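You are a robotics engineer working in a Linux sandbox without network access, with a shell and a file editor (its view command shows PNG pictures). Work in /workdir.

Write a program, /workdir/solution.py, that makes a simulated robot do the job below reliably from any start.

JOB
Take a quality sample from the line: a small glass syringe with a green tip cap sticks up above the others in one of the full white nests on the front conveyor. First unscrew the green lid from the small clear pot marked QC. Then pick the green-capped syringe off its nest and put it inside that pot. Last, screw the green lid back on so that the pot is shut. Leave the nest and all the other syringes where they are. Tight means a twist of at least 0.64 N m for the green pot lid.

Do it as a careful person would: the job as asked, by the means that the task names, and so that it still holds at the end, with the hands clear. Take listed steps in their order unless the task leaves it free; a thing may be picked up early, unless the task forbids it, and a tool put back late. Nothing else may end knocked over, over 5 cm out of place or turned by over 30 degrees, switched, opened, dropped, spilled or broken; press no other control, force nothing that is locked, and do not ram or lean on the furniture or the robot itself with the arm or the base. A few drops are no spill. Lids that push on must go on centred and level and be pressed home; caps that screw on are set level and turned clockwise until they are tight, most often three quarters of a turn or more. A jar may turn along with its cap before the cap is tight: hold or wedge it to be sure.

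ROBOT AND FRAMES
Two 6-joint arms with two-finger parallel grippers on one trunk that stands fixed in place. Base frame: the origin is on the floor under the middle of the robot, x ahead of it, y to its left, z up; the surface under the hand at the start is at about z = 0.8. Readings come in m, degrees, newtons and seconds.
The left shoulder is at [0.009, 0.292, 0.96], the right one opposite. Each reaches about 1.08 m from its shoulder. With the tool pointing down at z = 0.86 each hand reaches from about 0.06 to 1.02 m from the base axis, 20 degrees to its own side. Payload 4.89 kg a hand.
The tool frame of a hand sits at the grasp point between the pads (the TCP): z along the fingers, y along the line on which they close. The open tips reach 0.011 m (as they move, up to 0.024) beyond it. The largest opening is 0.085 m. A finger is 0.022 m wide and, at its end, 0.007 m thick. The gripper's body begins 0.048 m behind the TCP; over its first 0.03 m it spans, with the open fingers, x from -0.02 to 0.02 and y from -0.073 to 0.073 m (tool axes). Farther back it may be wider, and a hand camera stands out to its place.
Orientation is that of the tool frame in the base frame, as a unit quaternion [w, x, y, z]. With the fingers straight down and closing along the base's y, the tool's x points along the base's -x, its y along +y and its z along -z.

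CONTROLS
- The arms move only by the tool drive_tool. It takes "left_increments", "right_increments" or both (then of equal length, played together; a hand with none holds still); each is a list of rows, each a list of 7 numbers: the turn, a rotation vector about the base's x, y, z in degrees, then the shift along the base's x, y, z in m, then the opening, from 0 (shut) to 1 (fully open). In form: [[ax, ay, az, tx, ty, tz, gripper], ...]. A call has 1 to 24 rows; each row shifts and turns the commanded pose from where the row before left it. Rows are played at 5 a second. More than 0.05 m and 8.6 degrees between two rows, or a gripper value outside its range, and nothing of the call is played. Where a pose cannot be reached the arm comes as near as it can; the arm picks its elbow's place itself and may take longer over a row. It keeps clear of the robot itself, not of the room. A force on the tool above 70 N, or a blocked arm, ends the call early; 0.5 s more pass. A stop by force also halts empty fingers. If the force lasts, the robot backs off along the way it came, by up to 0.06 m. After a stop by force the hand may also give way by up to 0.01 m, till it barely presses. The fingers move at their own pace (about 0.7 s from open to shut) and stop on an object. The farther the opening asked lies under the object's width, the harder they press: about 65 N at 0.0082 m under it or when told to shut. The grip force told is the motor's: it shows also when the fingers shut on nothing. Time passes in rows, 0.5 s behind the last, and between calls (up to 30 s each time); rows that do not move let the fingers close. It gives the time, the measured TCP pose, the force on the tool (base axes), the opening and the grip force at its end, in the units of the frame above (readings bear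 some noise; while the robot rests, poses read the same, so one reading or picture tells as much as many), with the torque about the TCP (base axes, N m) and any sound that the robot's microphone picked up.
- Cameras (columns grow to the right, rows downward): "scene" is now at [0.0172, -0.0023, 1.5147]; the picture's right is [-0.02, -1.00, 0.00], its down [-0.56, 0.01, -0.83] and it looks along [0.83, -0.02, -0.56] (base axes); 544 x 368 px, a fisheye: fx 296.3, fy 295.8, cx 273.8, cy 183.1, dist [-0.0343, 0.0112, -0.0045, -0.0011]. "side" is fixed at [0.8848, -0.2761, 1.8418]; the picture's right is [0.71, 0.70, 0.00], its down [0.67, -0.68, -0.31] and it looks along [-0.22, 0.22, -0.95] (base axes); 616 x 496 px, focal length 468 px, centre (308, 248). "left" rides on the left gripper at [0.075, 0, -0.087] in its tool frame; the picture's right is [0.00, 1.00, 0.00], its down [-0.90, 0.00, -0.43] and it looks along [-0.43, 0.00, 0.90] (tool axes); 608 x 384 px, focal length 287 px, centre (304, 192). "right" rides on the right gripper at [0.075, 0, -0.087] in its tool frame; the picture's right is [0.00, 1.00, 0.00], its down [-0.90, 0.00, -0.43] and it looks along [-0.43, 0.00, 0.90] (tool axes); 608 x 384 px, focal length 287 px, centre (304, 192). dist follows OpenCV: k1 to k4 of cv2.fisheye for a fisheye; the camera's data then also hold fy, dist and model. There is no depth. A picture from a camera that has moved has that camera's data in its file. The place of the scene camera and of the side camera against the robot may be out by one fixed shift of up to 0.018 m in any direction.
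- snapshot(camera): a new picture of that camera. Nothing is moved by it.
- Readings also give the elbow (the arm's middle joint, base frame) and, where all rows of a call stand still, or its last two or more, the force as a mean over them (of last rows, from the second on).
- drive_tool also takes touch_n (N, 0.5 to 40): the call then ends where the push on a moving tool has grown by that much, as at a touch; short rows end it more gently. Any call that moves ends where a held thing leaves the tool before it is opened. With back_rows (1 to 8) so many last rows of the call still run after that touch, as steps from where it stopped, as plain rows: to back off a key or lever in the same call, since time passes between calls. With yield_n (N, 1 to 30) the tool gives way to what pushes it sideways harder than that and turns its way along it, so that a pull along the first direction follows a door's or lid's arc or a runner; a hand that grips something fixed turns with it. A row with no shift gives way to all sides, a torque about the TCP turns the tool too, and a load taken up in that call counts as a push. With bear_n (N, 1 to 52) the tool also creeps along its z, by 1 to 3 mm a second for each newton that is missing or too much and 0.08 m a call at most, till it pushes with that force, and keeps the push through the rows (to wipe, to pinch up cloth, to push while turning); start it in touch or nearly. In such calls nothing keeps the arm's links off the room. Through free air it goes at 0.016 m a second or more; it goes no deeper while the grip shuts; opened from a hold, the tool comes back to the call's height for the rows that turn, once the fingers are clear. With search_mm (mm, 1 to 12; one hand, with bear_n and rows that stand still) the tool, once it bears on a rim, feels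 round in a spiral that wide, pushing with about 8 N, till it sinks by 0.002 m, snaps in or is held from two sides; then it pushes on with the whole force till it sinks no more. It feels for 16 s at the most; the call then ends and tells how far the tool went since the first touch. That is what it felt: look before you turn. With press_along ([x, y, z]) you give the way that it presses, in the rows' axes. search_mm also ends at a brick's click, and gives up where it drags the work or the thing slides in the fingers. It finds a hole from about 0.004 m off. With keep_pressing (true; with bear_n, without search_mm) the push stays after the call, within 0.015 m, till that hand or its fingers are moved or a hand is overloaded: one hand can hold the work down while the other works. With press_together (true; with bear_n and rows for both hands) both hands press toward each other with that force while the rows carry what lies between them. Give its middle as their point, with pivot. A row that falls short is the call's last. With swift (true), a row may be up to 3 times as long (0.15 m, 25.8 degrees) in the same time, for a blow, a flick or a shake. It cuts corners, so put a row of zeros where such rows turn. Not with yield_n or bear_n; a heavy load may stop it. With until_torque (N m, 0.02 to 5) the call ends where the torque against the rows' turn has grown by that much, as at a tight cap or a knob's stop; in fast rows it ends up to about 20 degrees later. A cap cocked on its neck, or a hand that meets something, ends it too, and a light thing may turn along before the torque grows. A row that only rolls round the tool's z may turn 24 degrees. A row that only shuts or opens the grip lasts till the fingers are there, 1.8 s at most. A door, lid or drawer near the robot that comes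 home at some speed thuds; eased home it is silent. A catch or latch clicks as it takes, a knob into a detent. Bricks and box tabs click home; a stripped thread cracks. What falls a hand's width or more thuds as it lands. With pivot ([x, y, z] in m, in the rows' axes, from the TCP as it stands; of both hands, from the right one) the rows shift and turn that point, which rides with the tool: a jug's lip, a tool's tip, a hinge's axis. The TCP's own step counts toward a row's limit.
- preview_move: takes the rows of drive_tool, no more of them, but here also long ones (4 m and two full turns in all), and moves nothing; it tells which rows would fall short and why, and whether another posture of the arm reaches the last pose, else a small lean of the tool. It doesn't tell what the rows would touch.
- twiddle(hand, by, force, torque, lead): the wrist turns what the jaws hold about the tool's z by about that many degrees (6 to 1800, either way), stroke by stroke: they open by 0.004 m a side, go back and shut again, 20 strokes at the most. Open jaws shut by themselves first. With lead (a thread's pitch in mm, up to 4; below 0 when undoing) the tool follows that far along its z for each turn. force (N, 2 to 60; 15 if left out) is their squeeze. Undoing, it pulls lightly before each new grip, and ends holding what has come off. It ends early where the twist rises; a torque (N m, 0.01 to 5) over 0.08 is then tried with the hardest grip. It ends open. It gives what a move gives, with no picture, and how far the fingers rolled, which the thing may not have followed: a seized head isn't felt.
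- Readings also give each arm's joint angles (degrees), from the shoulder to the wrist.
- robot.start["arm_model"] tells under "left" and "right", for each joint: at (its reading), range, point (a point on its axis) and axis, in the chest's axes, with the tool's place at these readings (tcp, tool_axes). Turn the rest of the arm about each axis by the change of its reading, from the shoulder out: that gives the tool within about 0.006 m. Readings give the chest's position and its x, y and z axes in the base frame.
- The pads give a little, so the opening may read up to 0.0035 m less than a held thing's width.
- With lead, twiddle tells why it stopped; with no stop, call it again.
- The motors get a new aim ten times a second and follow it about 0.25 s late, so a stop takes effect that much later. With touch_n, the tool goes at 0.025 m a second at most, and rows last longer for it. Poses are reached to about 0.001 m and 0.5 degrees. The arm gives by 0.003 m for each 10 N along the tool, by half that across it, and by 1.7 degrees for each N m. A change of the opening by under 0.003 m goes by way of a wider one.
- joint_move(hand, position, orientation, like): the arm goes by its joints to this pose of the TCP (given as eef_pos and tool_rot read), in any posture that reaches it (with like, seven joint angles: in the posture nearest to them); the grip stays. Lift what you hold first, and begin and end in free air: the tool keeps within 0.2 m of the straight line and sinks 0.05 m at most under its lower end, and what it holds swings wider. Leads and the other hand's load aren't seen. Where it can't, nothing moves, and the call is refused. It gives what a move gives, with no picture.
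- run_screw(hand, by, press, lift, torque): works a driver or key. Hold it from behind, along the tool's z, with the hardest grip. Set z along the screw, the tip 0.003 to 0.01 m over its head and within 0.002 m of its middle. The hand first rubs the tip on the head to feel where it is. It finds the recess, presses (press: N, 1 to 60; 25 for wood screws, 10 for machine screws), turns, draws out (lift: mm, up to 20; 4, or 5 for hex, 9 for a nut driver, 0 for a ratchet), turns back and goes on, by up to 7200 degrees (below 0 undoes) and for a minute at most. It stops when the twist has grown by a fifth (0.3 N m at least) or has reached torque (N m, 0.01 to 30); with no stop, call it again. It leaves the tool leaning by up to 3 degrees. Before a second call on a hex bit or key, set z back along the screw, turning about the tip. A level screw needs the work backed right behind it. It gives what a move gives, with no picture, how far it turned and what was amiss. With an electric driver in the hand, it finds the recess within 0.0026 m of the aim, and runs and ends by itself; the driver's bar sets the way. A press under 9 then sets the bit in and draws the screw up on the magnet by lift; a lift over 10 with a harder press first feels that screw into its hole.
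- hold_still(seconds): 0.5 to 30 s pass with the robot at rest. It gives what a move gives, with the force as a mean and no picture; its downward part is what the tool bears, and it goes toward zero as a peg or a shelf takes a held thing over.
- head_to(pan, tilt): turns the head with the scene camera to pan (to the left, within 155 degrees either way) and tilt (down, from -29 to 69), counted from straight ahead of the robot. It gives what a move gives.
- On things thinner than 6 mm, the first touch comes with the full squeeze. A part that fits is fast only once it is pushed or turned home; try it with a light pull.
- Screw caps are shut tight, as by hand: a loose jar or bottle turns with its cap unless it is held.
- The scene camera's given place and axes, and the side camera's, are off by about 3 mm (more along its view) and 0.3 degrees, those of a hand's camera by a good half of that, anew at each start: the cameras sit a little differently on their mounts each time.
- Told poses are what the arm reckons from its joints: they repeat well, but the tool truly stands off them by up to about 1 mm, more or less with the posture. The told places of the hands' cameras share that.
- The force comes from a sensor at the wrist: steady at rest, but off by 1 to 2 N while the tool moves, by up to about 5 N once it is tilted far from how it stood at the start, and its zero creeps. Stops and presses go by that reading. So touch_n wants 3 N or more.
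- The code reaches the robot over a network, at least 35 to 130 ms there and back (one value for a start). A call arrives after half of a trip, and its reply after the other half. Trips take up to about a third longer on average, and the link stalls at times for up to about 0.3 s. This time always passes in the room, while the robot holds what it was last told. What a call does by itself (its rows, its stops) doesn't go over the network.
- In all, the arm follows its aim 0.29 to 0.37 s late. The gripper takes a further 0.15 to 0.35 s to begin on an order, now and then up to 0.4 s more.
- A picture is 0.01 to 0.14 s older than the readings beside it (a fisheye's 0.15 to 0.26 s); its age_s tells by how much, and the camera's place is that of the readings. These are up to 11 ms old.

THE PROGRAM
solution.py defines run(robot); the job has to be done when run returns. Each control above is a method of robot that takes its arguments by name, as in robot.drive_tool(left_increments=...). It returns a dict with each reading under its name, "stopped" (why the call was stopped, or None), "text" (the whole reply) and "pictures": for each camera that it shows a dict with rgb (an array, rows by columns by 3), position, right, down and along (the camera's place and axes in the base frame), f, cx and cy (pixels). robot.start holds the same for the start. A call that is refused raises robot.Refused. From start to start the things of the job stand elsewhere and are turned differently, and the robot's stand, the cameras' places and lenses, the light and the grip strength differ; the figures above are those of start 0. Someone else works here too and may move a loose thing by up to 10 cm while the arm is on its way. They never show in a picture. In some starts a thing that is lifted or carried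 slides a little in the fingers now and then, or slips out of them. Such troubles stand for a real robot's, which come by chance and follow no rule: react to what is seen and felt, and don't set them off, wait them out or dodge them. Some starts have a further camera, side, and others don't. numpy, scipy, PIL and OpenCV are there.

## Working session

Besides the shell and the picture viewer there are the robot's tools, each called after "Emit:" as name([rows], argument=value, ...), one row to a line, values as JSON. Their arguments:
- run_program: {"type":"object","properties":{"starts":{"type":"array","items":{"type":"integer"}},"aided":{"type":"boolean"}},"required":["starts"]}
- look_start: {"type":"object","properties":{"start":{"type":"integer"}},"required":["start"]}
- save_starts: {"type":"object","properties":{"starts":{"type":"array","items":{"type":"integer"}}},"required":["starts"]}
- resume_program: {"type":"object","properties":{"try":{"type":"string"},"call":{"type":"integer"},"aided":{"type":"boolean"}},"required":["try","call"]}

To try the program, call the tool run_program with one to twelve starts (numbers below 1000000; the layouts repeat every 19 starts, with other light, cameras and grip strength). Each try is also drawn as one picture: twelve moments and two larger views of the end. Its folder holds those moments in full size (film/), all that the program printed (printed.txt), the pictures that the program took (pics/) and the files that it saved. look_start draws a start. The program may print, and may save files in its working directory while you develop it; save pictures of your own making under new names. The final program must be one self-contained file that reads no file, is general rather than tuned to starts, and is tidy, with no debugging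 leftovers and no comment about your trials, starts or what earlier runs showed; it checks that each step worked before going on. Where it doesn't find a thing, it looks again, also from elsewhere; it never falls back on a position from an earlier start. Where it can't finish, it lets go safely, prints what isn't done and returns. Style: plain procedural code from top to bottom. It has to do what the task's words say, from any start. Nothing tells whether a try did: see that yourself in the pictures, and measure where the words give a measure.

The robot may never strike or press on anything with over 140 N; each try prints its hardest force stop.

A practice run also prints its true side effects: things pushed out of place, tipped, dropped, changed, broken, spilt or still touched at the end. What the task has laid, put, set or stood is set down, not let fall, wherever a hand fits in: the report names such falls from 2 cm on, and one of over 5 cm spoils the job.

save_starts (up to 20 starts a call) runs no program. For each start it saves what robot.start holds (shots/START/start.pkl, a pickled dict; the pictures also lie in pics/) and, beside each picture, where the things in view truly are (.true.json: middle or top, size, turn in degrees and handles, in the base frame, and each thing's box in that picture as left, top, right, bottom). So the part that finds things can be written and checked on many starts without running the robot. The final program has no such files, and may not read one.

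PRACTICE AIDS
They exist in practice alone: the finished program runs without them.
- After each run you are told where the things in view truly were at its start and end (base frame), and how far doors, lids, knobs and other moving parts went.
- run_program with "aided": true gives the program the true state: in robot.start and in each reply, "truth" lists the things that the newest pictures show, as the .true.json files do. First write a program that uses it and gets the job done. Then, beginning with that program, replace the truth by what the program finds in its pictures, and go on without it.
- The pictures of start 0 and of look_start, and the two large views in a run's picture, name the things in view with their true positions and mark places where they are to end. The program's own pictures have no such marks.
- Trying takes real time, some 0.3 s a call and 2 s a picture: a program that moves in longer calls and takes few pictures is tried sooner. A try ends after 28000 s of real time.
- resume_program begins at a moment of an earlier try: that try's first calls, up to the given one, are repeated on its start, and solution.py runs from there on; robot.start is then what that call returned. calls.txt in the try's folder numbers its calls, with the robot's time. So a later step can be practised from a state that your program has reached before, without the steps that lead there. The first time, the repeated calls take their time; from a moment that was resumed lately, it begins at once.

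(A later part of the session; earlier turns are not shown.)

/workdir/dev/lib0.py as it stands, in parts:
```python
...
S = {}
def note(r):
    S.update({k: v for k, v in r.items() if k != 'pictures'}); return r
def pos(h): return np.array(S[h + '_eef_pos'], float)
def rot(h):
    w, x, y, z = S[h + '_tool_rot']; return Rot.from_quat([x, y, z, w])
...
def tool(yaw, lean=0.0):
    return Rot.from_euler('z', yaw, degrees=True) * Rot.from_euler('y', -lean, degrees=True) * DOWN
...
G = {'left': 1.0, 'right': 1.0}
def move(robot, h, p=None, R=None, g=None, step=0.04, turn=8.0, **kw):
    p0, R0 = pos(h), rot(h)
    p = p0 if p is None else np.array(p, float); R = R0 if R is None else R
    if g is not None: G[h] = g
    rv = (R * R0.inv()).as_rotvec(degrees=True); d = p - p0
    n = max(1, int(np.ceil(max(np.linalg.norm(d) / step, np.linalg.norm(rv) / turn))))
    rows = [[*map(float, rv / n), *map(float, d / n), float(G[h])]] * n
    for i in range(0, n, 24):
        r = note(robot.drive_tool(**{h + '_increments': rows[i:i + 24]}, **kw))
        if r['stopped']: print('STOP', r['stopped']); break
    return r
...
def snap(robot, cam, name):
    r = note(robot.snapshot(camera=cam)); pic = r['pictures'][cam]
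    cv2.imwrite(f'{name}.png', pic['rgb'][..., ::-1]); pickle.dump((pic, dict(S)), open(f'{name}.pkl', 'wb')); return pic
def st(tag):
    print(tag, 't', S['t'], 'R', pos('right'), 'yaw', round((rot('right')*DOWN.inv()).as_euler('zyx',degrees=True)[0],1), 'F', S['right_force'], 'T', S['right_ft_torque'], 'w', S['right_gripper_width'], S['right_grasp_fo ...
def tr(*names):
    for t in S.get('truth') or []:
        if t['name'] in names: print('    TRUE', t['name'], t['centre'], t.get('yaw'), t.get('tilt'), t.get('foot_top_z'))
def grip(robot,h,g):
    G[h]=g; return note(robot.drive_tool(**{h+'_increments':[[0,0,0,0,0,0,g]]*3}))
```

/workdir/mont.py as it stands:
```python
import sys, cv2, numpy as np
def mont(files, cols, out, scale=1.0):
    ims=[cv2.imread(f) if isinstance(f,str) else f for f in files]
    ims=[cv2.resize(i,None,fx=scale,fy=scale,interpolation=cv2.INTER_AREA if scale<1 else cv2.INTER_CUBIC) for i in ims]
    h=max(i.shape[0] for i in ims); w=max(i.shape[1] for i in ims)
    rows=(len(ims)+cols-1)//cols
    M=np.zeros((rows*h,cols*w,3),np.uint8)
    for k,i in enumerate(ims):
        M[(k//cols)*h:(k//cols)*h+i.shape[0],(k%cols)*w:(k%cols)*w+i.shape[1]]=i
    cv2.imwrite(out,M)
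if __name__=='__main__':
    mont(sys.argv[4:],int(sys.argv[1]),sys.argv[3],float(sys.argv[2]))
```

```bash
cd /workdir; cat > dev/e3.py <<'E'
def run(robot):
    note(robot.start); G['left']=0; G['right']=0
    pot=np.array([0.59,-0.044]); sy=np.array([0.926,-0.085]); az=-56
    park=pot+[-0.03,-0.16]
    move(robot,'right',np.r_[park,0.94],tool(124))
    move(robot,'right',np.r_[park,0.845],tool(124)); st('low')
    move(robot,'right',np.r_[park,0.825],tool(124),step=0.002,touch_n=4); st('set'); snap(robot,'left','setl'); tr('green pot lid')
    grip(robot,'right',1.0); move(robot,'right',np.r_[park,0.95],tool(124)); snap(robot,'right','park'); tr('green pot lid')
    move(robot,'right',np.r_[pot,0.96],tool(124)); snap(robot,'right','open1')
    move(robot,'right',np.r_[pot,0.91],tool(124)); snap(robot,'right','open2')
    move(robot,'right',np.r_[pot,1.08],tool(124))
    R=tool(15,30); z=R.apply([0,0,1])
    tip=np.r_[sy,0.98]+0.012*z+0.002*R.apply([1,0,0]); t=tip-0.024*z
    move(robot,'right',t-0.1*z,R); snap(robot,'right','s1')
    move(robot,'right',t-0.04*z,R); snap(robot,'right','s2')
    grip(robot,'right',0.45); snap(robot,'right','s3')
    move(robot,'right',t,R,step=.01); snap(robot,'right','s4'); st('at')
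    grip(robot,'right',0.0); st('grip'); snap(robot,'right','s5'); tr('green capped syringe')
    for i in range(3):
        note(robot.drive_tool(right_increments=[[0,0,0,0,0,0.001,0]]*3)); st('up')
    move(robot,'right',t+[0,0,.03],R); st('lifted'); snap(robot,'right','s6'); tr('green capped syringe','front right syringe nest')
E
cat dev/lib0.py dev/e3.py > solution.py
```

```text
(no output)
```

Emit:
resume_program(try="003_start0", call=56, aided=true)

```text
start 0: the program ran to its end; ended at 109 s after 27 calls; force stops 0; side effects: sample green is still touched; qc pot is still touched; picture: runs/004_start0/film.png
truly, at the start (base frame, m): quality sample pot middle [0.59, -0.044, 0.841], turned -90.0 degrees; green capped syringe middle [0.926, -0.085, 0.948], turned -90.0 degrees; front right syringe nest middle [0.976, -0.085, 0.906], turned -90.0 degrees; red emergency stop button middle [0.557, -0.545, 0.907], slid to 0.0 (shut 0.0, open 0.007); red pot lid middle [0.715, -0.174, 0.879], turned -90.0 degrees; row lifter switch middle [0.462, -0.545, 0.888], turned to 45.0 degrees (shut -45.0, open 45.0); reject pot middle [0.715, -0.174, 0.841], turned -90.0 degrees; blue reset button middle [0.555, -0.635, 0.885], slid to -0.0 (shut 0.0, open 0.004); green pot lid middle [0.59, -0.044, 0.879], turned -90.0 degrees; nest stops switch middle [0.462, -0.635, 0.888], turned to -45.0 degrees (shut -45.0, open 45.0); syringe middle [0.893, -0.163, 0.884], turned -90.0 degrees; syringe middle [0.883, -0.145, 0.884], turned -90.0 degrees; syringe middle [0.913, -0.163, 0.884], turned -90.0 degrees; syringe middle [0.903, -0.145, 0.884], turned -90.0 degrees; syringe middle [0.893, -0.128, 0.884], turned -90.0 degrees; syringe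 middle [0.883, -0.111, 0.884], turned -90.0 degrees
truly, at the end (base frame, m): quality sample pot middle [0.59, -0.044, 0.842], turned -90.0 degrees; green capped syringe middle [0.926, -0.085, 0.978], turned -91.0 degrees; front right syringe nest middle [0.976, -0.085, 0.906], turned -90.0 degrees; syringe middle [0.913, -0.094, 0.884], turned -90.0 degrees; syringe middle [0.922, -0.077, 0.884], turned -90.0 degrees; syringe middle [0.932, -0.094, 0.884], turned -90.0 degrees; syringe middle [0.903, -0.077, 0.884], turned -90.0 degrees; syringe middle [0.922, -0.111, 0.884], turned -90.0 degrees; syringe middle [0.942, -0.077, 0.884], turned -90.0 degrees; syringe middle [0.893, -0.094, 0.884], turned -90.0 degrees; syringe middle [0.913, -0.059, 0.884], turned -90.0 degrees; syringe middle [0.903, -0.111, 0.884], turned -90.0 degrees; syringe middle [0.932, -0.059, 0.884], turned -90.0 degrees; syringe middle [0.942, -0.111, 0.884], turned -90.0 degrees; syringe middle [0.952, -0.094, 0.884], turned -90.0 degrees; syringe middle [0.883, -0.077, 0.884], turned -90.0 degrees
truly, parts that move: red emergency stop button slides from 0 (shut) to 7 (open) mm: 0 at the start, 0 to 0 on the way, 0 at the end; row lifter switch turns from -45 (shut) to 45 (open) degrees: 45 at the start, 45 to 45 on the way, 45 at the end; blue reset button slides from 0 (shut) to 4 (open) mm: -0 at the start, -0 to -0 on the way, -0 at the end; nest stops switch turns from -45 (shut) to 45 (open) degrees: -45 at the start, -45 to -45 on the way, -45 at the end
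low t 83.6 R [ 0.5601 -0.2033  0.8449] yaw 124.1 F [0.3, 0.1, 0.3] T [-0.02, 0.06, 0.01] w 0.05 62.5 | L [ 0.5856 -0.038   0.8356] [-1.2, -1.6, -1.2] [-0.26, -0.33, 0.18] 0.0597 63.2 None []
STOP stopped in row 9 (right hand): the force on the tool changed by as much as was asked; the commanded pose now lies on the row's line, as far along as the tool got
set t 86.0 R [ 0.56   -0.2044  0.8318] yaw 124.1 F [-0.2, -0.1, 0.9] T [0.01, -0.07, 0.0] w 0.05 63.2 | L [ 0.5855 -0.0379  0.8356] [-1.2, -1.5, -2.4] [-0.25, -0.32, 0.2] 0.0597 63.2 stopped in row 9 (right hand): the force on the tool changed by as much as was asked; the commanded pose now lies on the row's line, as far along as the tool got ["stopped in row 9 (right hand): the force on the tool changed by as much as was asked; the commanded pose now lies on the row's line, as far along as the tool got"]
    TRUE green pot lid [0.56, -0.205, 0.808] -137.0 0 [0.8, 0.815]
    TRUE green pot lid [0.56, -0.205, 0.807] -137.0 0 [0.8, 0.815]
at t 102.0 R [ 0.919  -0.087   0.9897] yaw 17.1 F [-0.3, 0.1, 1.3] T [0.0, -0.03, 0.03] w 0.0381 0.1 | L [ 0.5855 -0.0379  0.8356] [-1.3, -1.2, -1.9] [-0.26, -0.31, 0.17] 0.0597 63.2 None ['taken']
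grip t 104.0 R [ 0.919  -0.0871  0.9893] yaw 17.8 F [-0.3, -0.2, 0.8] T [0.06, -0.03, 0.05] w 0.0159 65.0 | L [ 0.5855 -0.038   0.8356] [-0.9, -1.6, -3.8] [-0.32, -0.34, 0.19] 0.0597 62.8 None []
    TRUE green capped syringe [0.926, -0.086, 0.948] -90.0 1 [0.916, 0.98]
up t 105.4 R [ 0.9187 -0.0873  0.9925] yaw 17.8 F [0.0, -0.3, 0.3] T [0.08, -0.01, 0.05] w 0.0159 64.8 | L [ 0.5855 -0.038   0.8356] [-1.3, -1.3, -3.7] [-0.32, -0.34, 0.2] 0.0597 63.6 None []
up t 106.6 R [ 0.9189 -0.0871  0.9954] yaw 17.8 F [-0.2, -0.1, 0.5] T [0.04, -0.04, 0.05] w 0.0159 64.4 | L [ 0.5855 -0.038   0.8356] [-1.3, -1.4, -4.2] [-0.36, -0.37, 0.22] 0.0597 63.3 None []
up t 107.9 R [ 0.9187 -0.0874  0.9986] yaw 17.8 F [0.0, 0.2, 0.5] T [0.01, -0.01, 0.03] w 0.0159 65.2 | L [ 0.5855 -0.038   0.8356] [-1.2, -1.6, -3.7] [-0.31, -0.34, 0.22] 0.0597 63.0 None []
lifted t 108.8 R [ 0.9187 -0.0863  1.0189] yaw 17.1 F [0.3, 0.1, 0.8] T [0.03, 0.04, 0.07] w 0.0159 64.7 | L [ 0.5855 -0.038   0.8356] [-1.6, -1.6, -3.9] [-0.33, -0.37, 0.26] 0.0597 62.8 None []
    TRUE green capped syringe [0.926, -0.085, 0.978] -91.0 1 [0.946, 1.01]
    TRUE front right syringe nest [0.976, -0.085, 0.906] -90.0 0 [0.897, 0.914]
```

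```bash
cd /workdir; ls runs; r=$(ls -d runs/* | tail -1); cat $r/printed.txt; q=runs/003_start0; python3 mont.py 3 1 v/a.png $q/l3.png $q/rb1.png $q/rd.png $q/t0.png $q/off.png $q/offr.png $r/setl.png $r/park.png $r/open1.png;  python3 mont.py 2 1.5 v/b.png $r/open2.png $r/s4.png $r/s5.png $r/s6.png
```

```text
002_start0
003_start0
004_start0
low t 83.6 R [ 0.5601 -0.2033  0.8449] yaw 124.1 F [0.3, 0.1, 0.3] T [-0.02, 0.06, 0.01] w 0.05 62.5 | L [ 0.5856 -0.038   0.8356] [-1.2, -1.6, -1.2] [-0.26, -0.33, 0.18] 0.0597 63.2 None []
STOP stopped in row 9 (right hand): the force on the tool changed by as much as was asked; the commanded pose now lies on the row's line, as far along as the tool got
set t 86.0 R [ 0.56   -0.2044  0.8318] yaw 124.1 F [-0.2, -0.1, 0.9] T [0.01, -0.07, 0.0] w 0.05 63.2 | L [ 0.5855 -0.0379  0.8356] [-1.2, -1.5, -2.4] [-0.25, -0.32, 0.2] 0.0597 63.2 stopped in row 9 (right hand): the force on the tool changed by as much as was asked; the commanded pose now lies on the row's line, as far along as the tool got ["stopped in row 9 (right hand): the force on the tool changed by as much as was asked; the commanded pose now lies on the row's line, as far along as the tool got"]
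    TRUE green pot lid [0.56, -0.205, 0.808] -137.0 0 [0.8, 0.815]
    TRUE green pot lid [0.56, -0.205, 0.807] -137.0 0 [0.8, 0.815]
at t 102.0 R [ 0.919  -0.087   0.9897] yaw 17.1 F [-0.3, 0.1, 1.3] T [0.0, -0.03, 0.03] w 0.0381 0.1 | L [ 0.5855 -0.0379  0.8356] [-1.3, -1.2, -1.9] [-0.26, -0.31, 0.17] 0.0597 63.2 None ['taken']
grip t 104.0 R [ 0.919  -0.0871  0.9893] yaw 17.8 F [-0.3, -0.2, 0.8] T [0.06, -0.03, 0.05] w 0.0159 65.0 | L [ 0.5855 -0.038   0.8356] [-0.9, -1.6, -3.8] [-0.32, -0.34, 0.19] 0.0597 62.8 None []
    TRUE green capped syringe [0.926, -0.086, 0.948] -90.0 1 [0.916, 0.98]
up t 105.4 R [ 0.9187 -0.0873  0.9925] yaw 17.8 F [0.0, -0.3, 0.3] T [0.08, -0.01, 0.05] w 0.0159 64.8 | L [ 0.5855 -0.038   0.8356] [-1.3, -1.3, -3.7] [-0.32, -0.34, 0.2] 0.0597 63.6 None []
up t 106.6 R [ 0.9189 -0.0871  0.9954] yaw 17.8 F [-0.2, -0.1, 0.5] T [0.04, -0.04, 0.05] w 0.0159 64.4 | L [ 0.5855 -0.038   0.8356] [-1.3, -1.4, -4.2] [-0.36, -0.37, 0.22] 0.0597 63.3 None []
up t 107.9 R [ 0.9187 -0.0874  0.9986] yaw 17.8 F [0.0, 0.2, 0.5] T [0.01, -0.01, 0.03] w 0.0159 65.2 | L [ 0.5855 -0.038   0.8356] [-1.2, -1.6, -3.7] [-0.31, -0.34, 0.22] 0.0597 63.0 None []
lifted t 108.8 R [ 0.9187 -0.0863  1.0189] yaw 17.1 F [0.3, 0.1, 0.8] T [0.03, 0.04, 0.07] w 0.0159 64.7 | L [ 0.5855 -0.038   0.8356] [-1.6, -1.6, -3.9] [-0.33, -0.37, 0.26] 0.0597 62.8 None []
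    TRUE green capped syringe [0.926, -0.085, 0.978] -91.0 1 [0.946, 1.01]
    TRUE front right syringe nest [0.976, -0.085, 0.906] -90.0 0 [0.897, 0.914]
```

View /workdir/v/a.png

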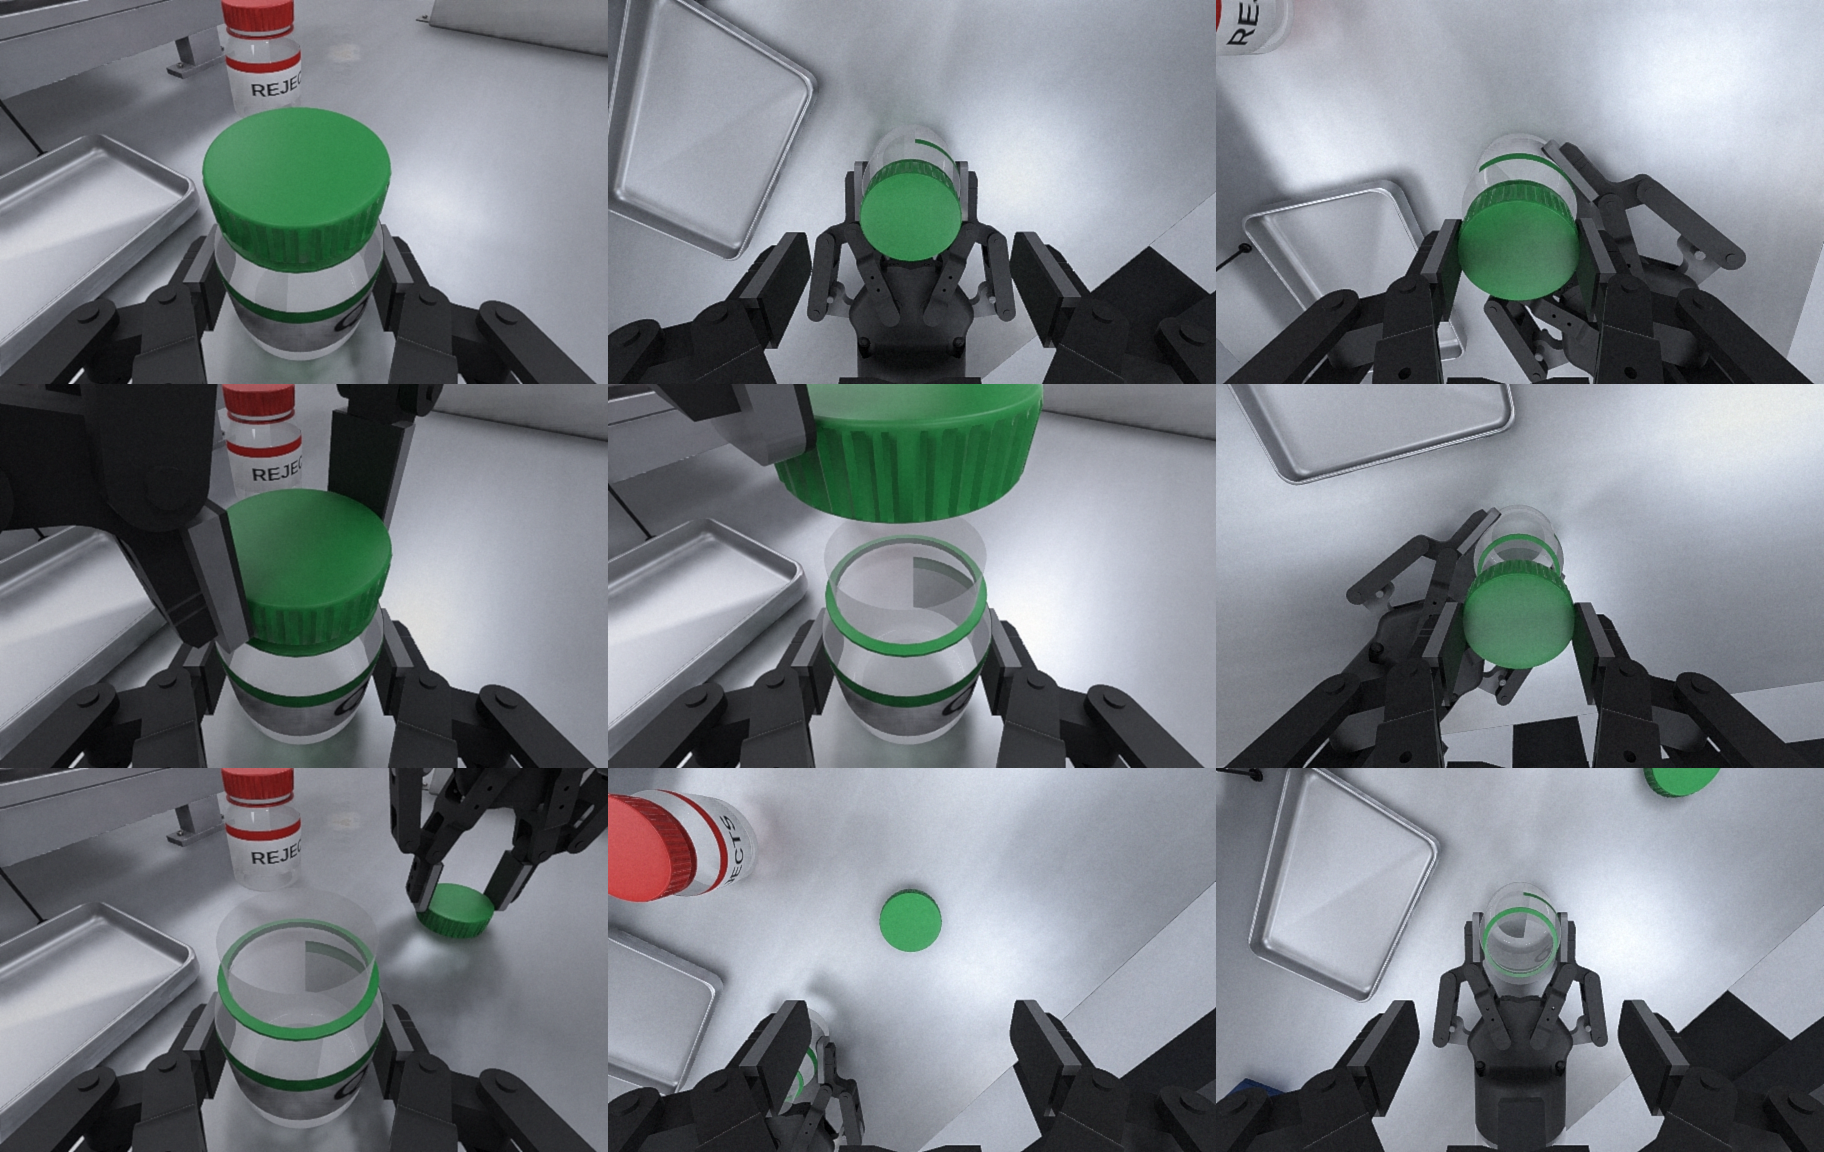

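View /workdir/v/b.png

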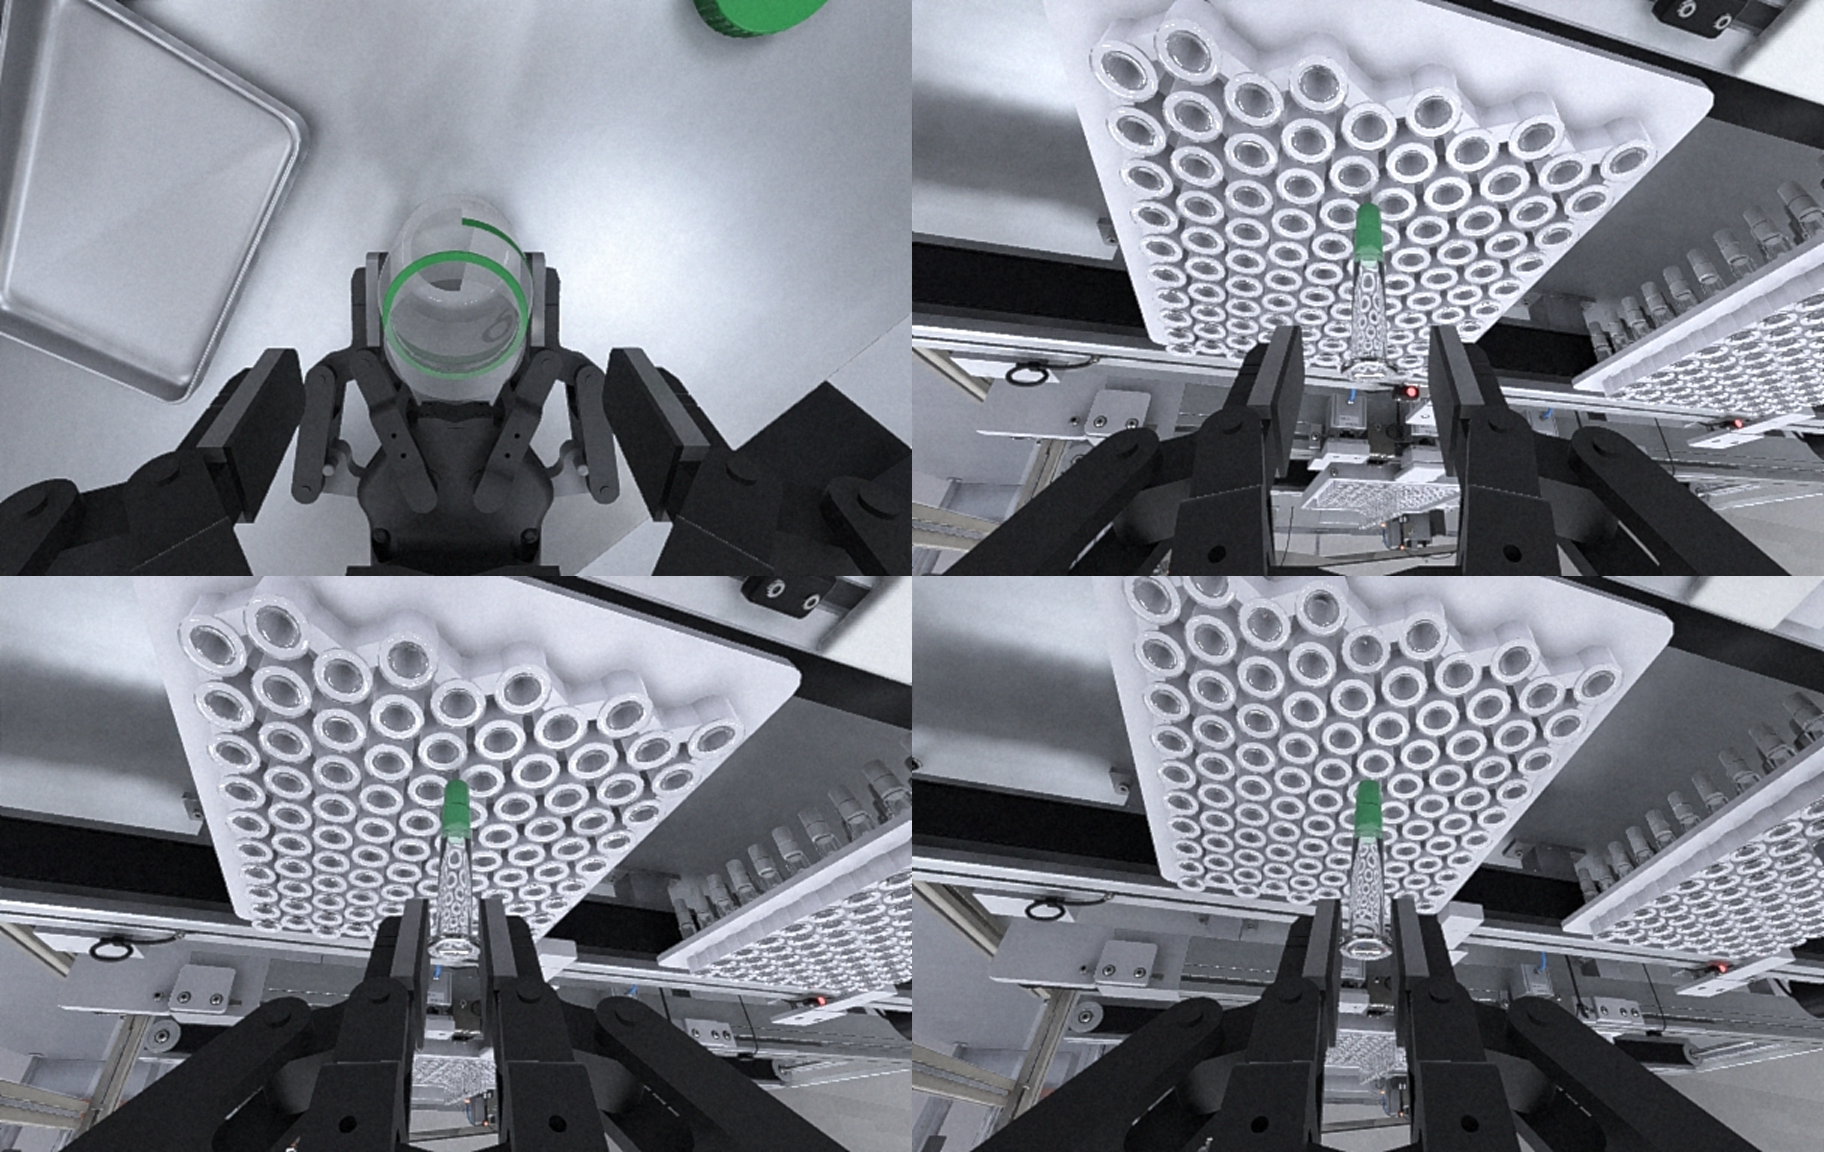

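```bash
cd /workdir; cat > dev/e4.py <<'E'
def run(robot):
    note(robot.start); G['left']=0; G['right']=0
    pot=np.array([0.59,-0.0443]); az=-56
    R=tool(124,10); z=R.apply([0,0,1]); x=tool(124).apply([1,0,0]); y=R.apply([0,1,0])
    move(robot,'right',np.r_[pot+[0.05,-0.08],1.03],R)
    move(robot,'right',np.r_[pot,0.96]-0.02*x-0.012*z,R); snap(robot,'left','i0');snap(robot,'right','i0r'); tr('green capped syringe')
    move(robot,'right',np.r_[pot,0.92]-0.012*x-0.012*z,R,step=.01); snap(robot,'left','i1')
    move(robot,'right',np.r_[pot,0.90]-0.002*x-0.012*z,R,step=.01); snap(robot,'left','i2'); st('rim')
    c=np.r_[pot,0.885]-0.002*x-0.012*z
    for depth in (0,0.008,0.016):
        r=move(robot,'right',c-[0,0,depth],R,step=.001,touch_n=3); st(f'in{depth}'); snap(robot,'left',f'i3_{depth}');tr('green capped syringe')
        if r['stopped']: break
        for d in (y,-y,x,-x):
            move(robot,'right',c-[0,0,depth]+0.008*d,R,step=.0005,touch_n=3); print('   probe',d,(pos('right')-c)@d,S['right_force'],bool(S['stopped']))
            move(robot,'right',c-[0,0,depth],R)
    move(robot,'right',c-[0,0,0.028],R,step=.001,touch_n=3); st('bottom'); snap(robot,'left','i4');snap(robot,'right','i4r');tr('green capped syringe')
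E
sed -i "s/S\['stopped'\], \[l for/[l[:60] for/; s/print('STOP', r\['stopped'\]); //" dev/lib0.py
cat dev/lib0.py dev/e4.py > solution.py; tail -3 runs/004_start0/calls.txt
```

```text
81 107.9 s drive_tool
82 108.8 s drive_tool
83 108.9 s snapshot
```

Emit:
resume_program(try="004_start0", call=83, aided=true)

```text
start 0: the program ran to its end; ended at 122 s after 13 calls; force stops 0; side effects: sample green is still touched; qc pot is still touched; picture: runs/005_start0/film.png
truly, at the start (base frame, m): quality sample pot middle [0.59, -0.044, 0.841], turned -90.0 degrees; green capped syringe middle [0.926, -0.085, 0.948], turned -90.0 degrees; front right syringe nest middle [0.976, -0.085, 0.906], turned -90.0 degrees; red emergency stop button middle [0.557, -0.545, 0.907], slid to 0.0 (shut 0.0, open 0.007); red pot lid middle [0.715, -0.174, 0.879], turned -90.0 degrees; row lifter switch middle [0.462, -0.545, 0.888], turned to 45.0 degrees (shut -45.0, open 45.0); reject pot middle [0.715, -0.174, 0.841], turned -90.0 degrees; blue reset button middle [0.555, -0.635, 0.885], slid to -0.0 (shut 0.0, open 0.004); green pot lid middle [0.59, -0.044, 0.879], turned -90.0 degrees; nest stops switch middle [0.462, -0.635, 0.888], turned to -45.0 degrees (shut -45.0, open 45.0); syringe middle [0.893, -0.163, 0.884], turned -90.0 degrees; syringe middle [0.883, -0.145, 0.884], turned -90.0 degrees; syringe middle [0.913, -0.163, 0.884], turned -90.0 degrees; syringe middle [0.903, -0.145, 0.884], turned -90.0 degrees; syringe middle [0.893, -0.128, 0.884], turned -90.0 degrees; syringe middle [0.883, -0.111, 0.884], turned -90.0 degrees
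truly, at the end (base frame, m): quality sample pot middle [0.59, -0.044, 0.842], turned -90.0 degrees; green capped syringe middle [0.594, -0.051, 0.863], turned 20.0 degrees; front right syringe nest middle [0.976, -0.085, 0.906], turned -90.0 degrees; steel tray middle [0.722, 0.026, 0.809], turned -88.0 degrees; green pot lid middle [0.56, -0.205, 0.807], turned -136.0 degrees; red pot lid middle [0.715, -0.174, 0.879], turned -90.0 degrees; reject pot middle [0.715, -0.174, 0.841], turned -90.0 degrees; syringe middle [0.883, -0.042, 0.884], turned -90.0 degrees; syringe middle [0.883, -0.077, 0.884], turned -90.0 degrees; syringe middle [0.883, -0.008, 0.884], turned -90.0 degrees; syringe middle [0.883, -0.111, 0.884], turned -90.0 degrees; syringe middle [0.893, -0.059, 0.884], turned -90.0 degrees; syringe middle [0.893, -0.025, 0.884], turned -90.0 degrees; syringe middle [0.893, -0.094, 0.884], turned -90.0 degrees; syringe middle [0.883, -0.145, 0.884], turned -90.0 degrees; syringe middle [0.903, -0.042, 0.884], turned -90.0 degrees
truly, parts that move: red emergency stop button slides from 0 (shut) to 7 (open) mm: 0 at the start, 0 to 0 on the way, 0 at the end; row lifter switch turns from -45 (shut) to 45 (open) degrees: 45 at the start, 45 to 45 on the way, 45 at the end; blue reset button slides from 0 (shut) to 4 (open) mm: -0 at the start, -0 to -0 on the way, -0 at the end; nest stops switch turns from -45 (shut) to 45 (open) degrees: -45 at the start, -45 to -45 on the way, -45 at the end
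    TRUE green capped syringe [0.584, -0.037, 0.93] 20.0 20 [0.896, 0.963]
rim t 117.5 R [ 0.5898 -0.0442  0.9111] yaw 123.9 F [0.1, 0.2, 0.0] T [-0.03, 0.06, 0.03] w 0.0159 64.3 | L [ 0.5855 -0.038   0.8356] [-1.7, -1.2, -2.5] [-0.23, -0.29, 0.22] 0.0597 63.4 ['taken']
in0 t 120.3 R [ 0.59   -0.0439  0.9043] yaw 123.8 F [-0.4, 0.5, 0.9] T [-0.08, -0.03, 0.04] w 0.0159 64.9 | L [ 0.5855 -0.038   0.8356] [-1.4, -1.1, -2.8] [-0.27, -0.31, 0.2] 0.0597 62.8 ['stopped in row 10 (right hand): the force on the tool change']
    TRUE green capped syringe [0.594, -0.051, 0.863] 20.0 20 [0.829, 0.897]
bottom t 121.6 R [ 0.5901 -0.0439  0.9043] yaw 123.8 F [0.3, -0.2, 0.8] T [0.01, 0.0, 0.0] w 0.0159 64.6 | L [ 0.5854 -0.0379  0.8356] [-1.3, -0.9, -3.0] [-0.27, -0.33, 0.18] 0.0597 63.5 ['stopped in row 4 (right hand): the force on the tool changed']
    TRUE green capped syringe [0.594, -0.051, 0.863] 20.0 20 [0.829, 0.897]
```

```bash
cd /workdir; r=$(ls -d runs/* | tail -1); cat $r/printed.txt | sed 's/| L.*\(\[[^[]*\]\)$/\1/';  python3 mont.py 3 1 v/a.png $r/i*.png
```

```text
    TRUE green capped syringe [0.584, -0.037, 0.93] 20.0 20 [0.896, 0.963]
rim t 117.5 R [ 0.5898 -0.0442  0.9111] yaw 123.9 F [0.1, 0.2, 0.0] T [-0.03, 0.06, 0.03] w 0.0159 64.3 ['taken']
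in0 t 120.3 R [ 0.59   -0.0439  0.9043] yaw 123.8 F [-0.4, 0.5, 0.9] T [-0.08, -0.03, 0.04] w 0.0159 64.9 ['stopped in row 10 (right hand): the force on the tool change']
    TRUE green capped syringe [0.594, -0.051, 0.863] 20.0 20 [0.829, 0.897]
bottom t 121.6 R [ 0.5901 -0.0439  0.9043] yaw 123.8 F [0.3, -0.2, 0.8] T [0.01, 0.0, 0.0] w 0.0159 64.6 ['stopped in row 4 (right hand): the force on the tool changed']
    TRUE green capped syringe [0.594, -0.051, 0.863] 20.0 20 [0.829, 0.897]
```

View /workdir/v/a.png

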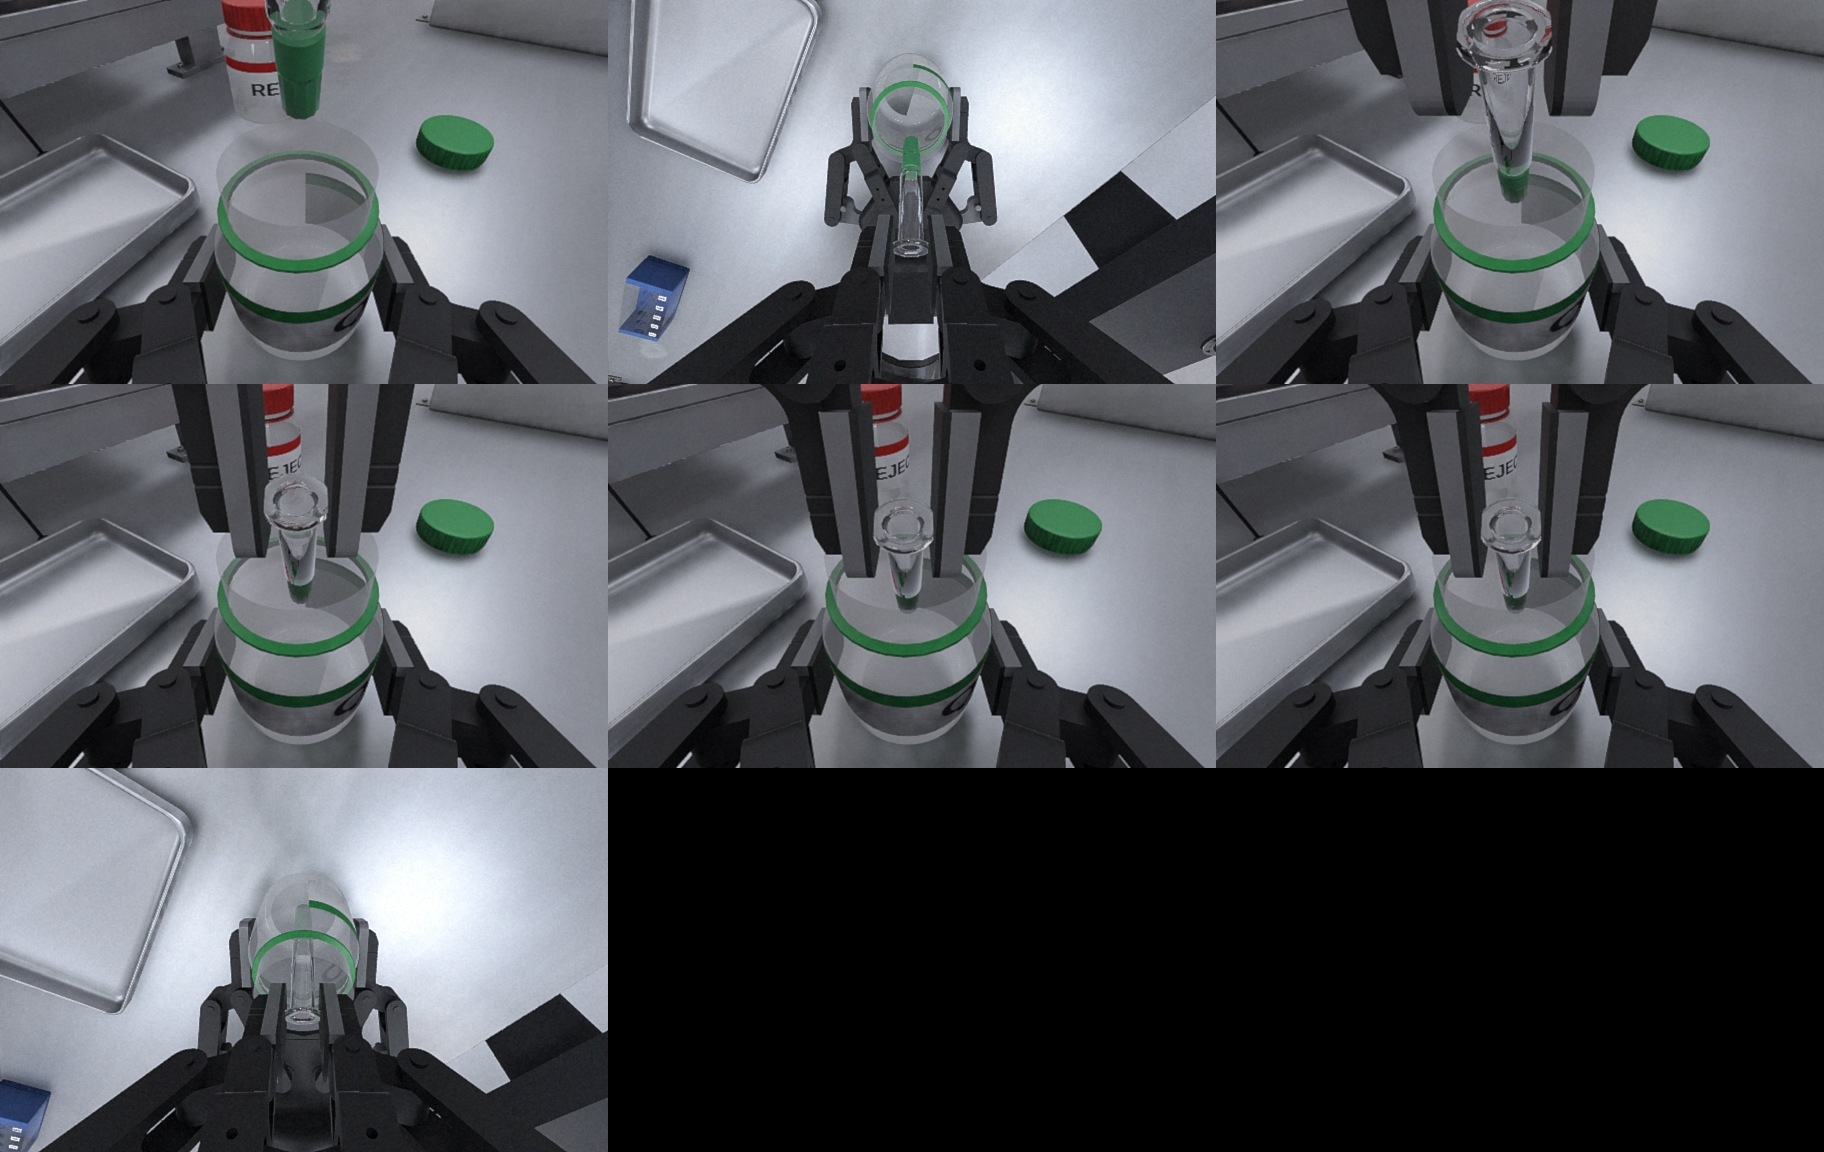

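```bash
cd /workdir; cat > dev/e5.py <<'E'
def run(robot):
    note(robot.start); G['left']=0; G['right']=0
    pot=np.array([0.59,-0.0443]); az=-56; park=np.array([0.56,-0.2045])
    move(robot,'right',pos('right')+[0,0,0.002])
    grip(robot,'right',0.26); st('rel'); snap(robot,'left','j0'); tr('green capped syringe')
    move(robot,'right',np.r_[pot,0.96],tool(124)); snap(robot,'left','j1'); snap(robot,'right','j1r'); tr('green capped syringe')
    move(robot,'right',np.r_[park,0.96],tool(124),g=1.0)
    move(robot,'right',np.r_[park,0.86],tool(124))
    move(robot,'right',np.r_[park,0.824],tool(124),step=.01)
    grip(robot,'right',0); st('lid'); snap(robot,'right','j2r')
    move(robot,'right',np.r_[park,0.93],tool(124))
    move(robot,'right',np.r_[pot,0.92],tool(169)); snap(robot,'left','j3'); tr('green pot lid')
    move(robot,'right',np.r_[pot,0.89],tool(169),step=.001,touch_n=4); st('seat'); snap(robot,'left','j4'); tr('green pot lid')
    done=False
    for k in range(6):
        for j in range(3):
            r=note(robot.drive_tool(right_increments=[[0,0,-2,0,0,-0.004*2/360,0]]*15,until_torque=0.3)); st(f'turn{k}.{j}')
            if r['stopped']: done=True; print(r['stopped']); break
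        snap(robot,'left',f't{k}'); tr('green pot lid','quality sample pot')
        if done: break
        p=pos('right')
        grip(robot,'right',0.76)
        note(robot.drive_tool(right_increments=[[0,0,18,0,0,0,0.76]]*5)); st('back')
        grip(robot,'right',0)
    for i in range(8):
        note(robot.drive_tool(right_increments=[[0,0,-1,0,0,0,0]]+[[0]*7]*3)); st('tight')
        if S['right_ft_torque'][2]>1.3: break
    snap(robot,'left',f'te'); tr('green pot lid','quality sample pot')
    grip(robot,'right',1); move(robot,'right',np.r_[pot,1.0])
    grip(robot,'left',1); move(robot,'left',pos('left')-0.1*rot('left').apply([0,0,1])); snap(robot,'left','tz')
E
cat dev/lib0.py dev/e5.py > solution.py; tail -1 runs/005_start0/calls.txt
```

```text
96 121.8 s snapshot
```

Emit:
resume_program(try="005_start0", call=96, aided=true)

```text
start 0: the program ran to its end; ended at 202 s after 48 calls; force stops 0; side effects: none; picture: runs/006_start0/film.png
truly, at the start (base frame, m): quality sample pot middle [0.59, -0.044, 0.841], turned -90.0 degrees; green capped syringe middle [0.926, -0.085, 0.948], turned -90.0 degrees; front right syringe nest middle [0.976, -0.085, 0.906], turned -90.0 degrees; red emergency stop button middle [0.557, -0.545, 0.907], slid to 0.0 (shut 0.0, open 0.007); red pot lid middle [0.715, -0.174, 0.879], turned -90.0 degrees; row lifter switch middle [0.462, -0.545, 0.888], turned to 45.0 degrees (shut -45.0, open 45.0); reject pot middle [0.715, -0.174, 0.841], turned -90.0 degrees; blue reset button middle [0.555, -0.635, 0.885], slid to -0.0 (shut 0.0, open 0.004); green pot lid middle [0.59, -0.044, 0.879], turned -90.0 degrees; nest stops switch middle [0.462, -0.635, 0.888], turned to -45.0 degrees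 (shut -45.0, open 45.0); syringe middle [0.893, -0.163, 0.884], turned -90.0 degrees; syringe middle [0.883, -0.145, 0.884], turned -90.0 degrees; syringe middle [0.913, -0.163, 0.884], turned -90.0 degrees; syringe middle [0.903, -0.145, 0.884], turned -90.0 degrees; syringe middle [0.893, -0.128, 0.884], turned -90.0 degrees; syringe middle [0.883, -0.111, 0.884], turned -90.0 degrees
truly, at the end (base frame, m): quality sample pot middle [0.59, -0.044, 0.841], turned -91.0 degrees; green capped syringe middle [0.589, -0.043, 0.835], turned 12.0 degrees; front right syringe nest middle [0.976, -0.085, 0.906], turned -90.0 degrees; green pot lid middle [0.59, -0.044, 0.879], turned 15.0 degrees; steel tray middle [0.722, 0.026, 0.809], turned -88.0 degrees; red pot lid middle [0.715, -0.174, 0.879], turned -90.0 degrees; reject pot middle [0.715, -0.174, 0.841], turned -90.0 degrees; syringe middle [0.883, -0.111, 0.884], turned -90.0 degrees; syringe middle [0.883, -0.145, 0.884], turned -90.0 degrees; syringe middle [0.893, -0.163, 0.884], turned -90.0 degrees; syringe middle [0.903, -0.145, 0.884], turned -90.0 degrees; syringe middle [0.922, -0.008, 0.884], turned -90.0 degrees; syringe middle [0.932, -0.025, 0.884], turned -90.0 degrees; syringe middle [0.913, -0.163, 0.884], turned -90.0 degrees; syringe middle [0.922, -0.145, 0.884], turned -90.0 degrees; syringe middle [0.942, -0.042, 0.884], turned -90.0 degrees
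truly, parts that move: red emergency stop button slides from 0 (shut) to 7 (open) mm: 0 at the start, 0 to 0 on the way, 0 at the end; row lifter switch turns from -45 (shut) to 45 (open) degrees: 45 at the start, 45 to 45 on the way, 45 at the end; blue reset button slides from 0 (shut) to 4 (open) mm: -0 at the start, -0 to -0 on the way, -0 at the end; nest stops switch turns from -45 (shut) to 45 (open) degrees: -45 at the start, -45 to -45 on the way, -45 at the end
w 138.9 F [0.2, 0.6, 0.2] T [-0.1, 0.01, 0.05] w 0.05 62.7 | L [ 0.5854 -0.038   0.8358] [-1.6, -0.8, -3.1] [-0.3, -0.35, 0.13] 0.0591 62.9 []
turn2.1 t 181.8 R [ 0.59   -0.0452  0.8984] yaw 109.0 F [-1.9, -1.4, 0.0] T [0.03, 0.13, 0.01] w 0.05 63.0 | L [ 0.586  -0.0379  0.8359] [1.1, -1.0, -3.5] [-0.3, -0.23, 0.28] 0.0591 63.4 []
turn2.2 t 183.6 R [ 0.5901 -0.0451  0.8982] yaw 100.9 F [-0.8, -0.5, 0.1] T [-0.06, 0.02, -0.01] w 0.05 62.4 | L [ 0.5863 -0.0379  0.8361] [-0.4, -0.9, -3.5] [-0.32, -0.3, 0.23] 0.0591 62.9 ['stopped in row 5 (right hand): the torque grew by the amount']
stopped in row 5 (right hand): the torque grew by the amount asked; the commanded pose is now the measured one
    TRUE quality sample pot [0.59, -0.044, 0.842] -91.0 0 [0.8, 0.883]
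    TRUE green pot lid [0.59, -0.044, 0.879] 20.0 0 [0.872, 0.887]
tight t 185.2 R [ 0.5899 -0.0452  0.8981] yaw 100.4 F [-0.4, -0.4, -0.2] T [0.04, -0.03, 0.21] w 0.05 62.4 | L [ 0.5862 -0.0379  0.836 ] [-0.6, -1.9, -3.5] [-0.29, -0.29, 0.04] 0.0591 63.1 []
tight t 186.7 R [ 0.5899 -0.0452  0.8981] yaw 100.0 F [-0.3, -0.3, 0.5] T [0.0, -0.02, 0.36] w 0.05 62.5 | L [ 0.5862 -0.0379  0.836 ] [-0.7, -1.3, -3.4] [-0.3, -0.28, -0.16] 0.0591 63.2 []
tight t 188.2 R [ 0.5898 -0.0452  0.8981] yaw 98.9 F [-0.4, -0.2, 0.0] T [-0.01, -0.04, 0.43] w 0.05 62.9 | L [ 0.5861 -0.0379  0.836 ] [-0.9, -1.2, -2.9] [-0.24, -0.25, -0.22] 0.0591 62.9 []
tight t 189.7 R [ 0.5898 -0.0452  0.8981] yaw 98.0 F [0.2, 0.1, -0.1] T [-0.06, 0.03, 0.47] w 0.05 62.3 | L [ 0.5861 -0.0379  0.836 ] [-0.6, -0.9, -2.8] [-0.27, -0.23, -0.33] 0.0591 63.4 []
tight t 191.1 R [ 0.5897 -0.0452  0.8981] yaw 97.1 F [-0.2, -0.4, -0.3] T [0.01, 0.0, 0.51] w 0.05 62.5 | L [ 0.5861 -0.0379  0.836 ] [-0.2, -0.8, -3.6] [-0.36, -0.28, -0.4] 0.0591 63.5 []
tight t 192.6 R [ 0.5897 -0.0452  0.8981] yaw 96.0 F [0.0, -0.3, -0.2] T [-0.01, 0.02, 0.57] w 0.05 62.8 | L [ 0.5861 -0.0379  0.836 ] [-0.6, -1.1, -3.4] [-0.32, -0.28, -0.39] 0.0591 62.9 []
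tight t 194.1 R [ 0.5896 -0.0452  0.8981] yaw 95.4 F [0.1, -0.7, -0.1] T [0.02, 0.04, 0.59] w 0.05 62.7 | L [ 0.5861 -0.0379  0.836 ] [-1.1, -1.3, -3.7] [-0.34, -0.3, -0.34] 0.0591 63.2 []
tight t 195.6 R [ 0.5896 -0.0452  0.8981] yaw 94.5 F [-0.3, -0.1, -0.3] T [-0.07, -0.03, 0.62] w 0.05 62.8 | L [ 0.5861 -0.0379  0.836 ] [-1.0, -1.1, -3.3] [-0.3, -0.28, -0.42] 0.0591 63.6 []
    TRUE quality sample pot [0.59, -0.044, 0.842] -92.0 0 [0.8, 0.883]
    TRUE green pot lid [0.59, -0.044, 0.879] 14.0 0 [0.872, 0.887]
```

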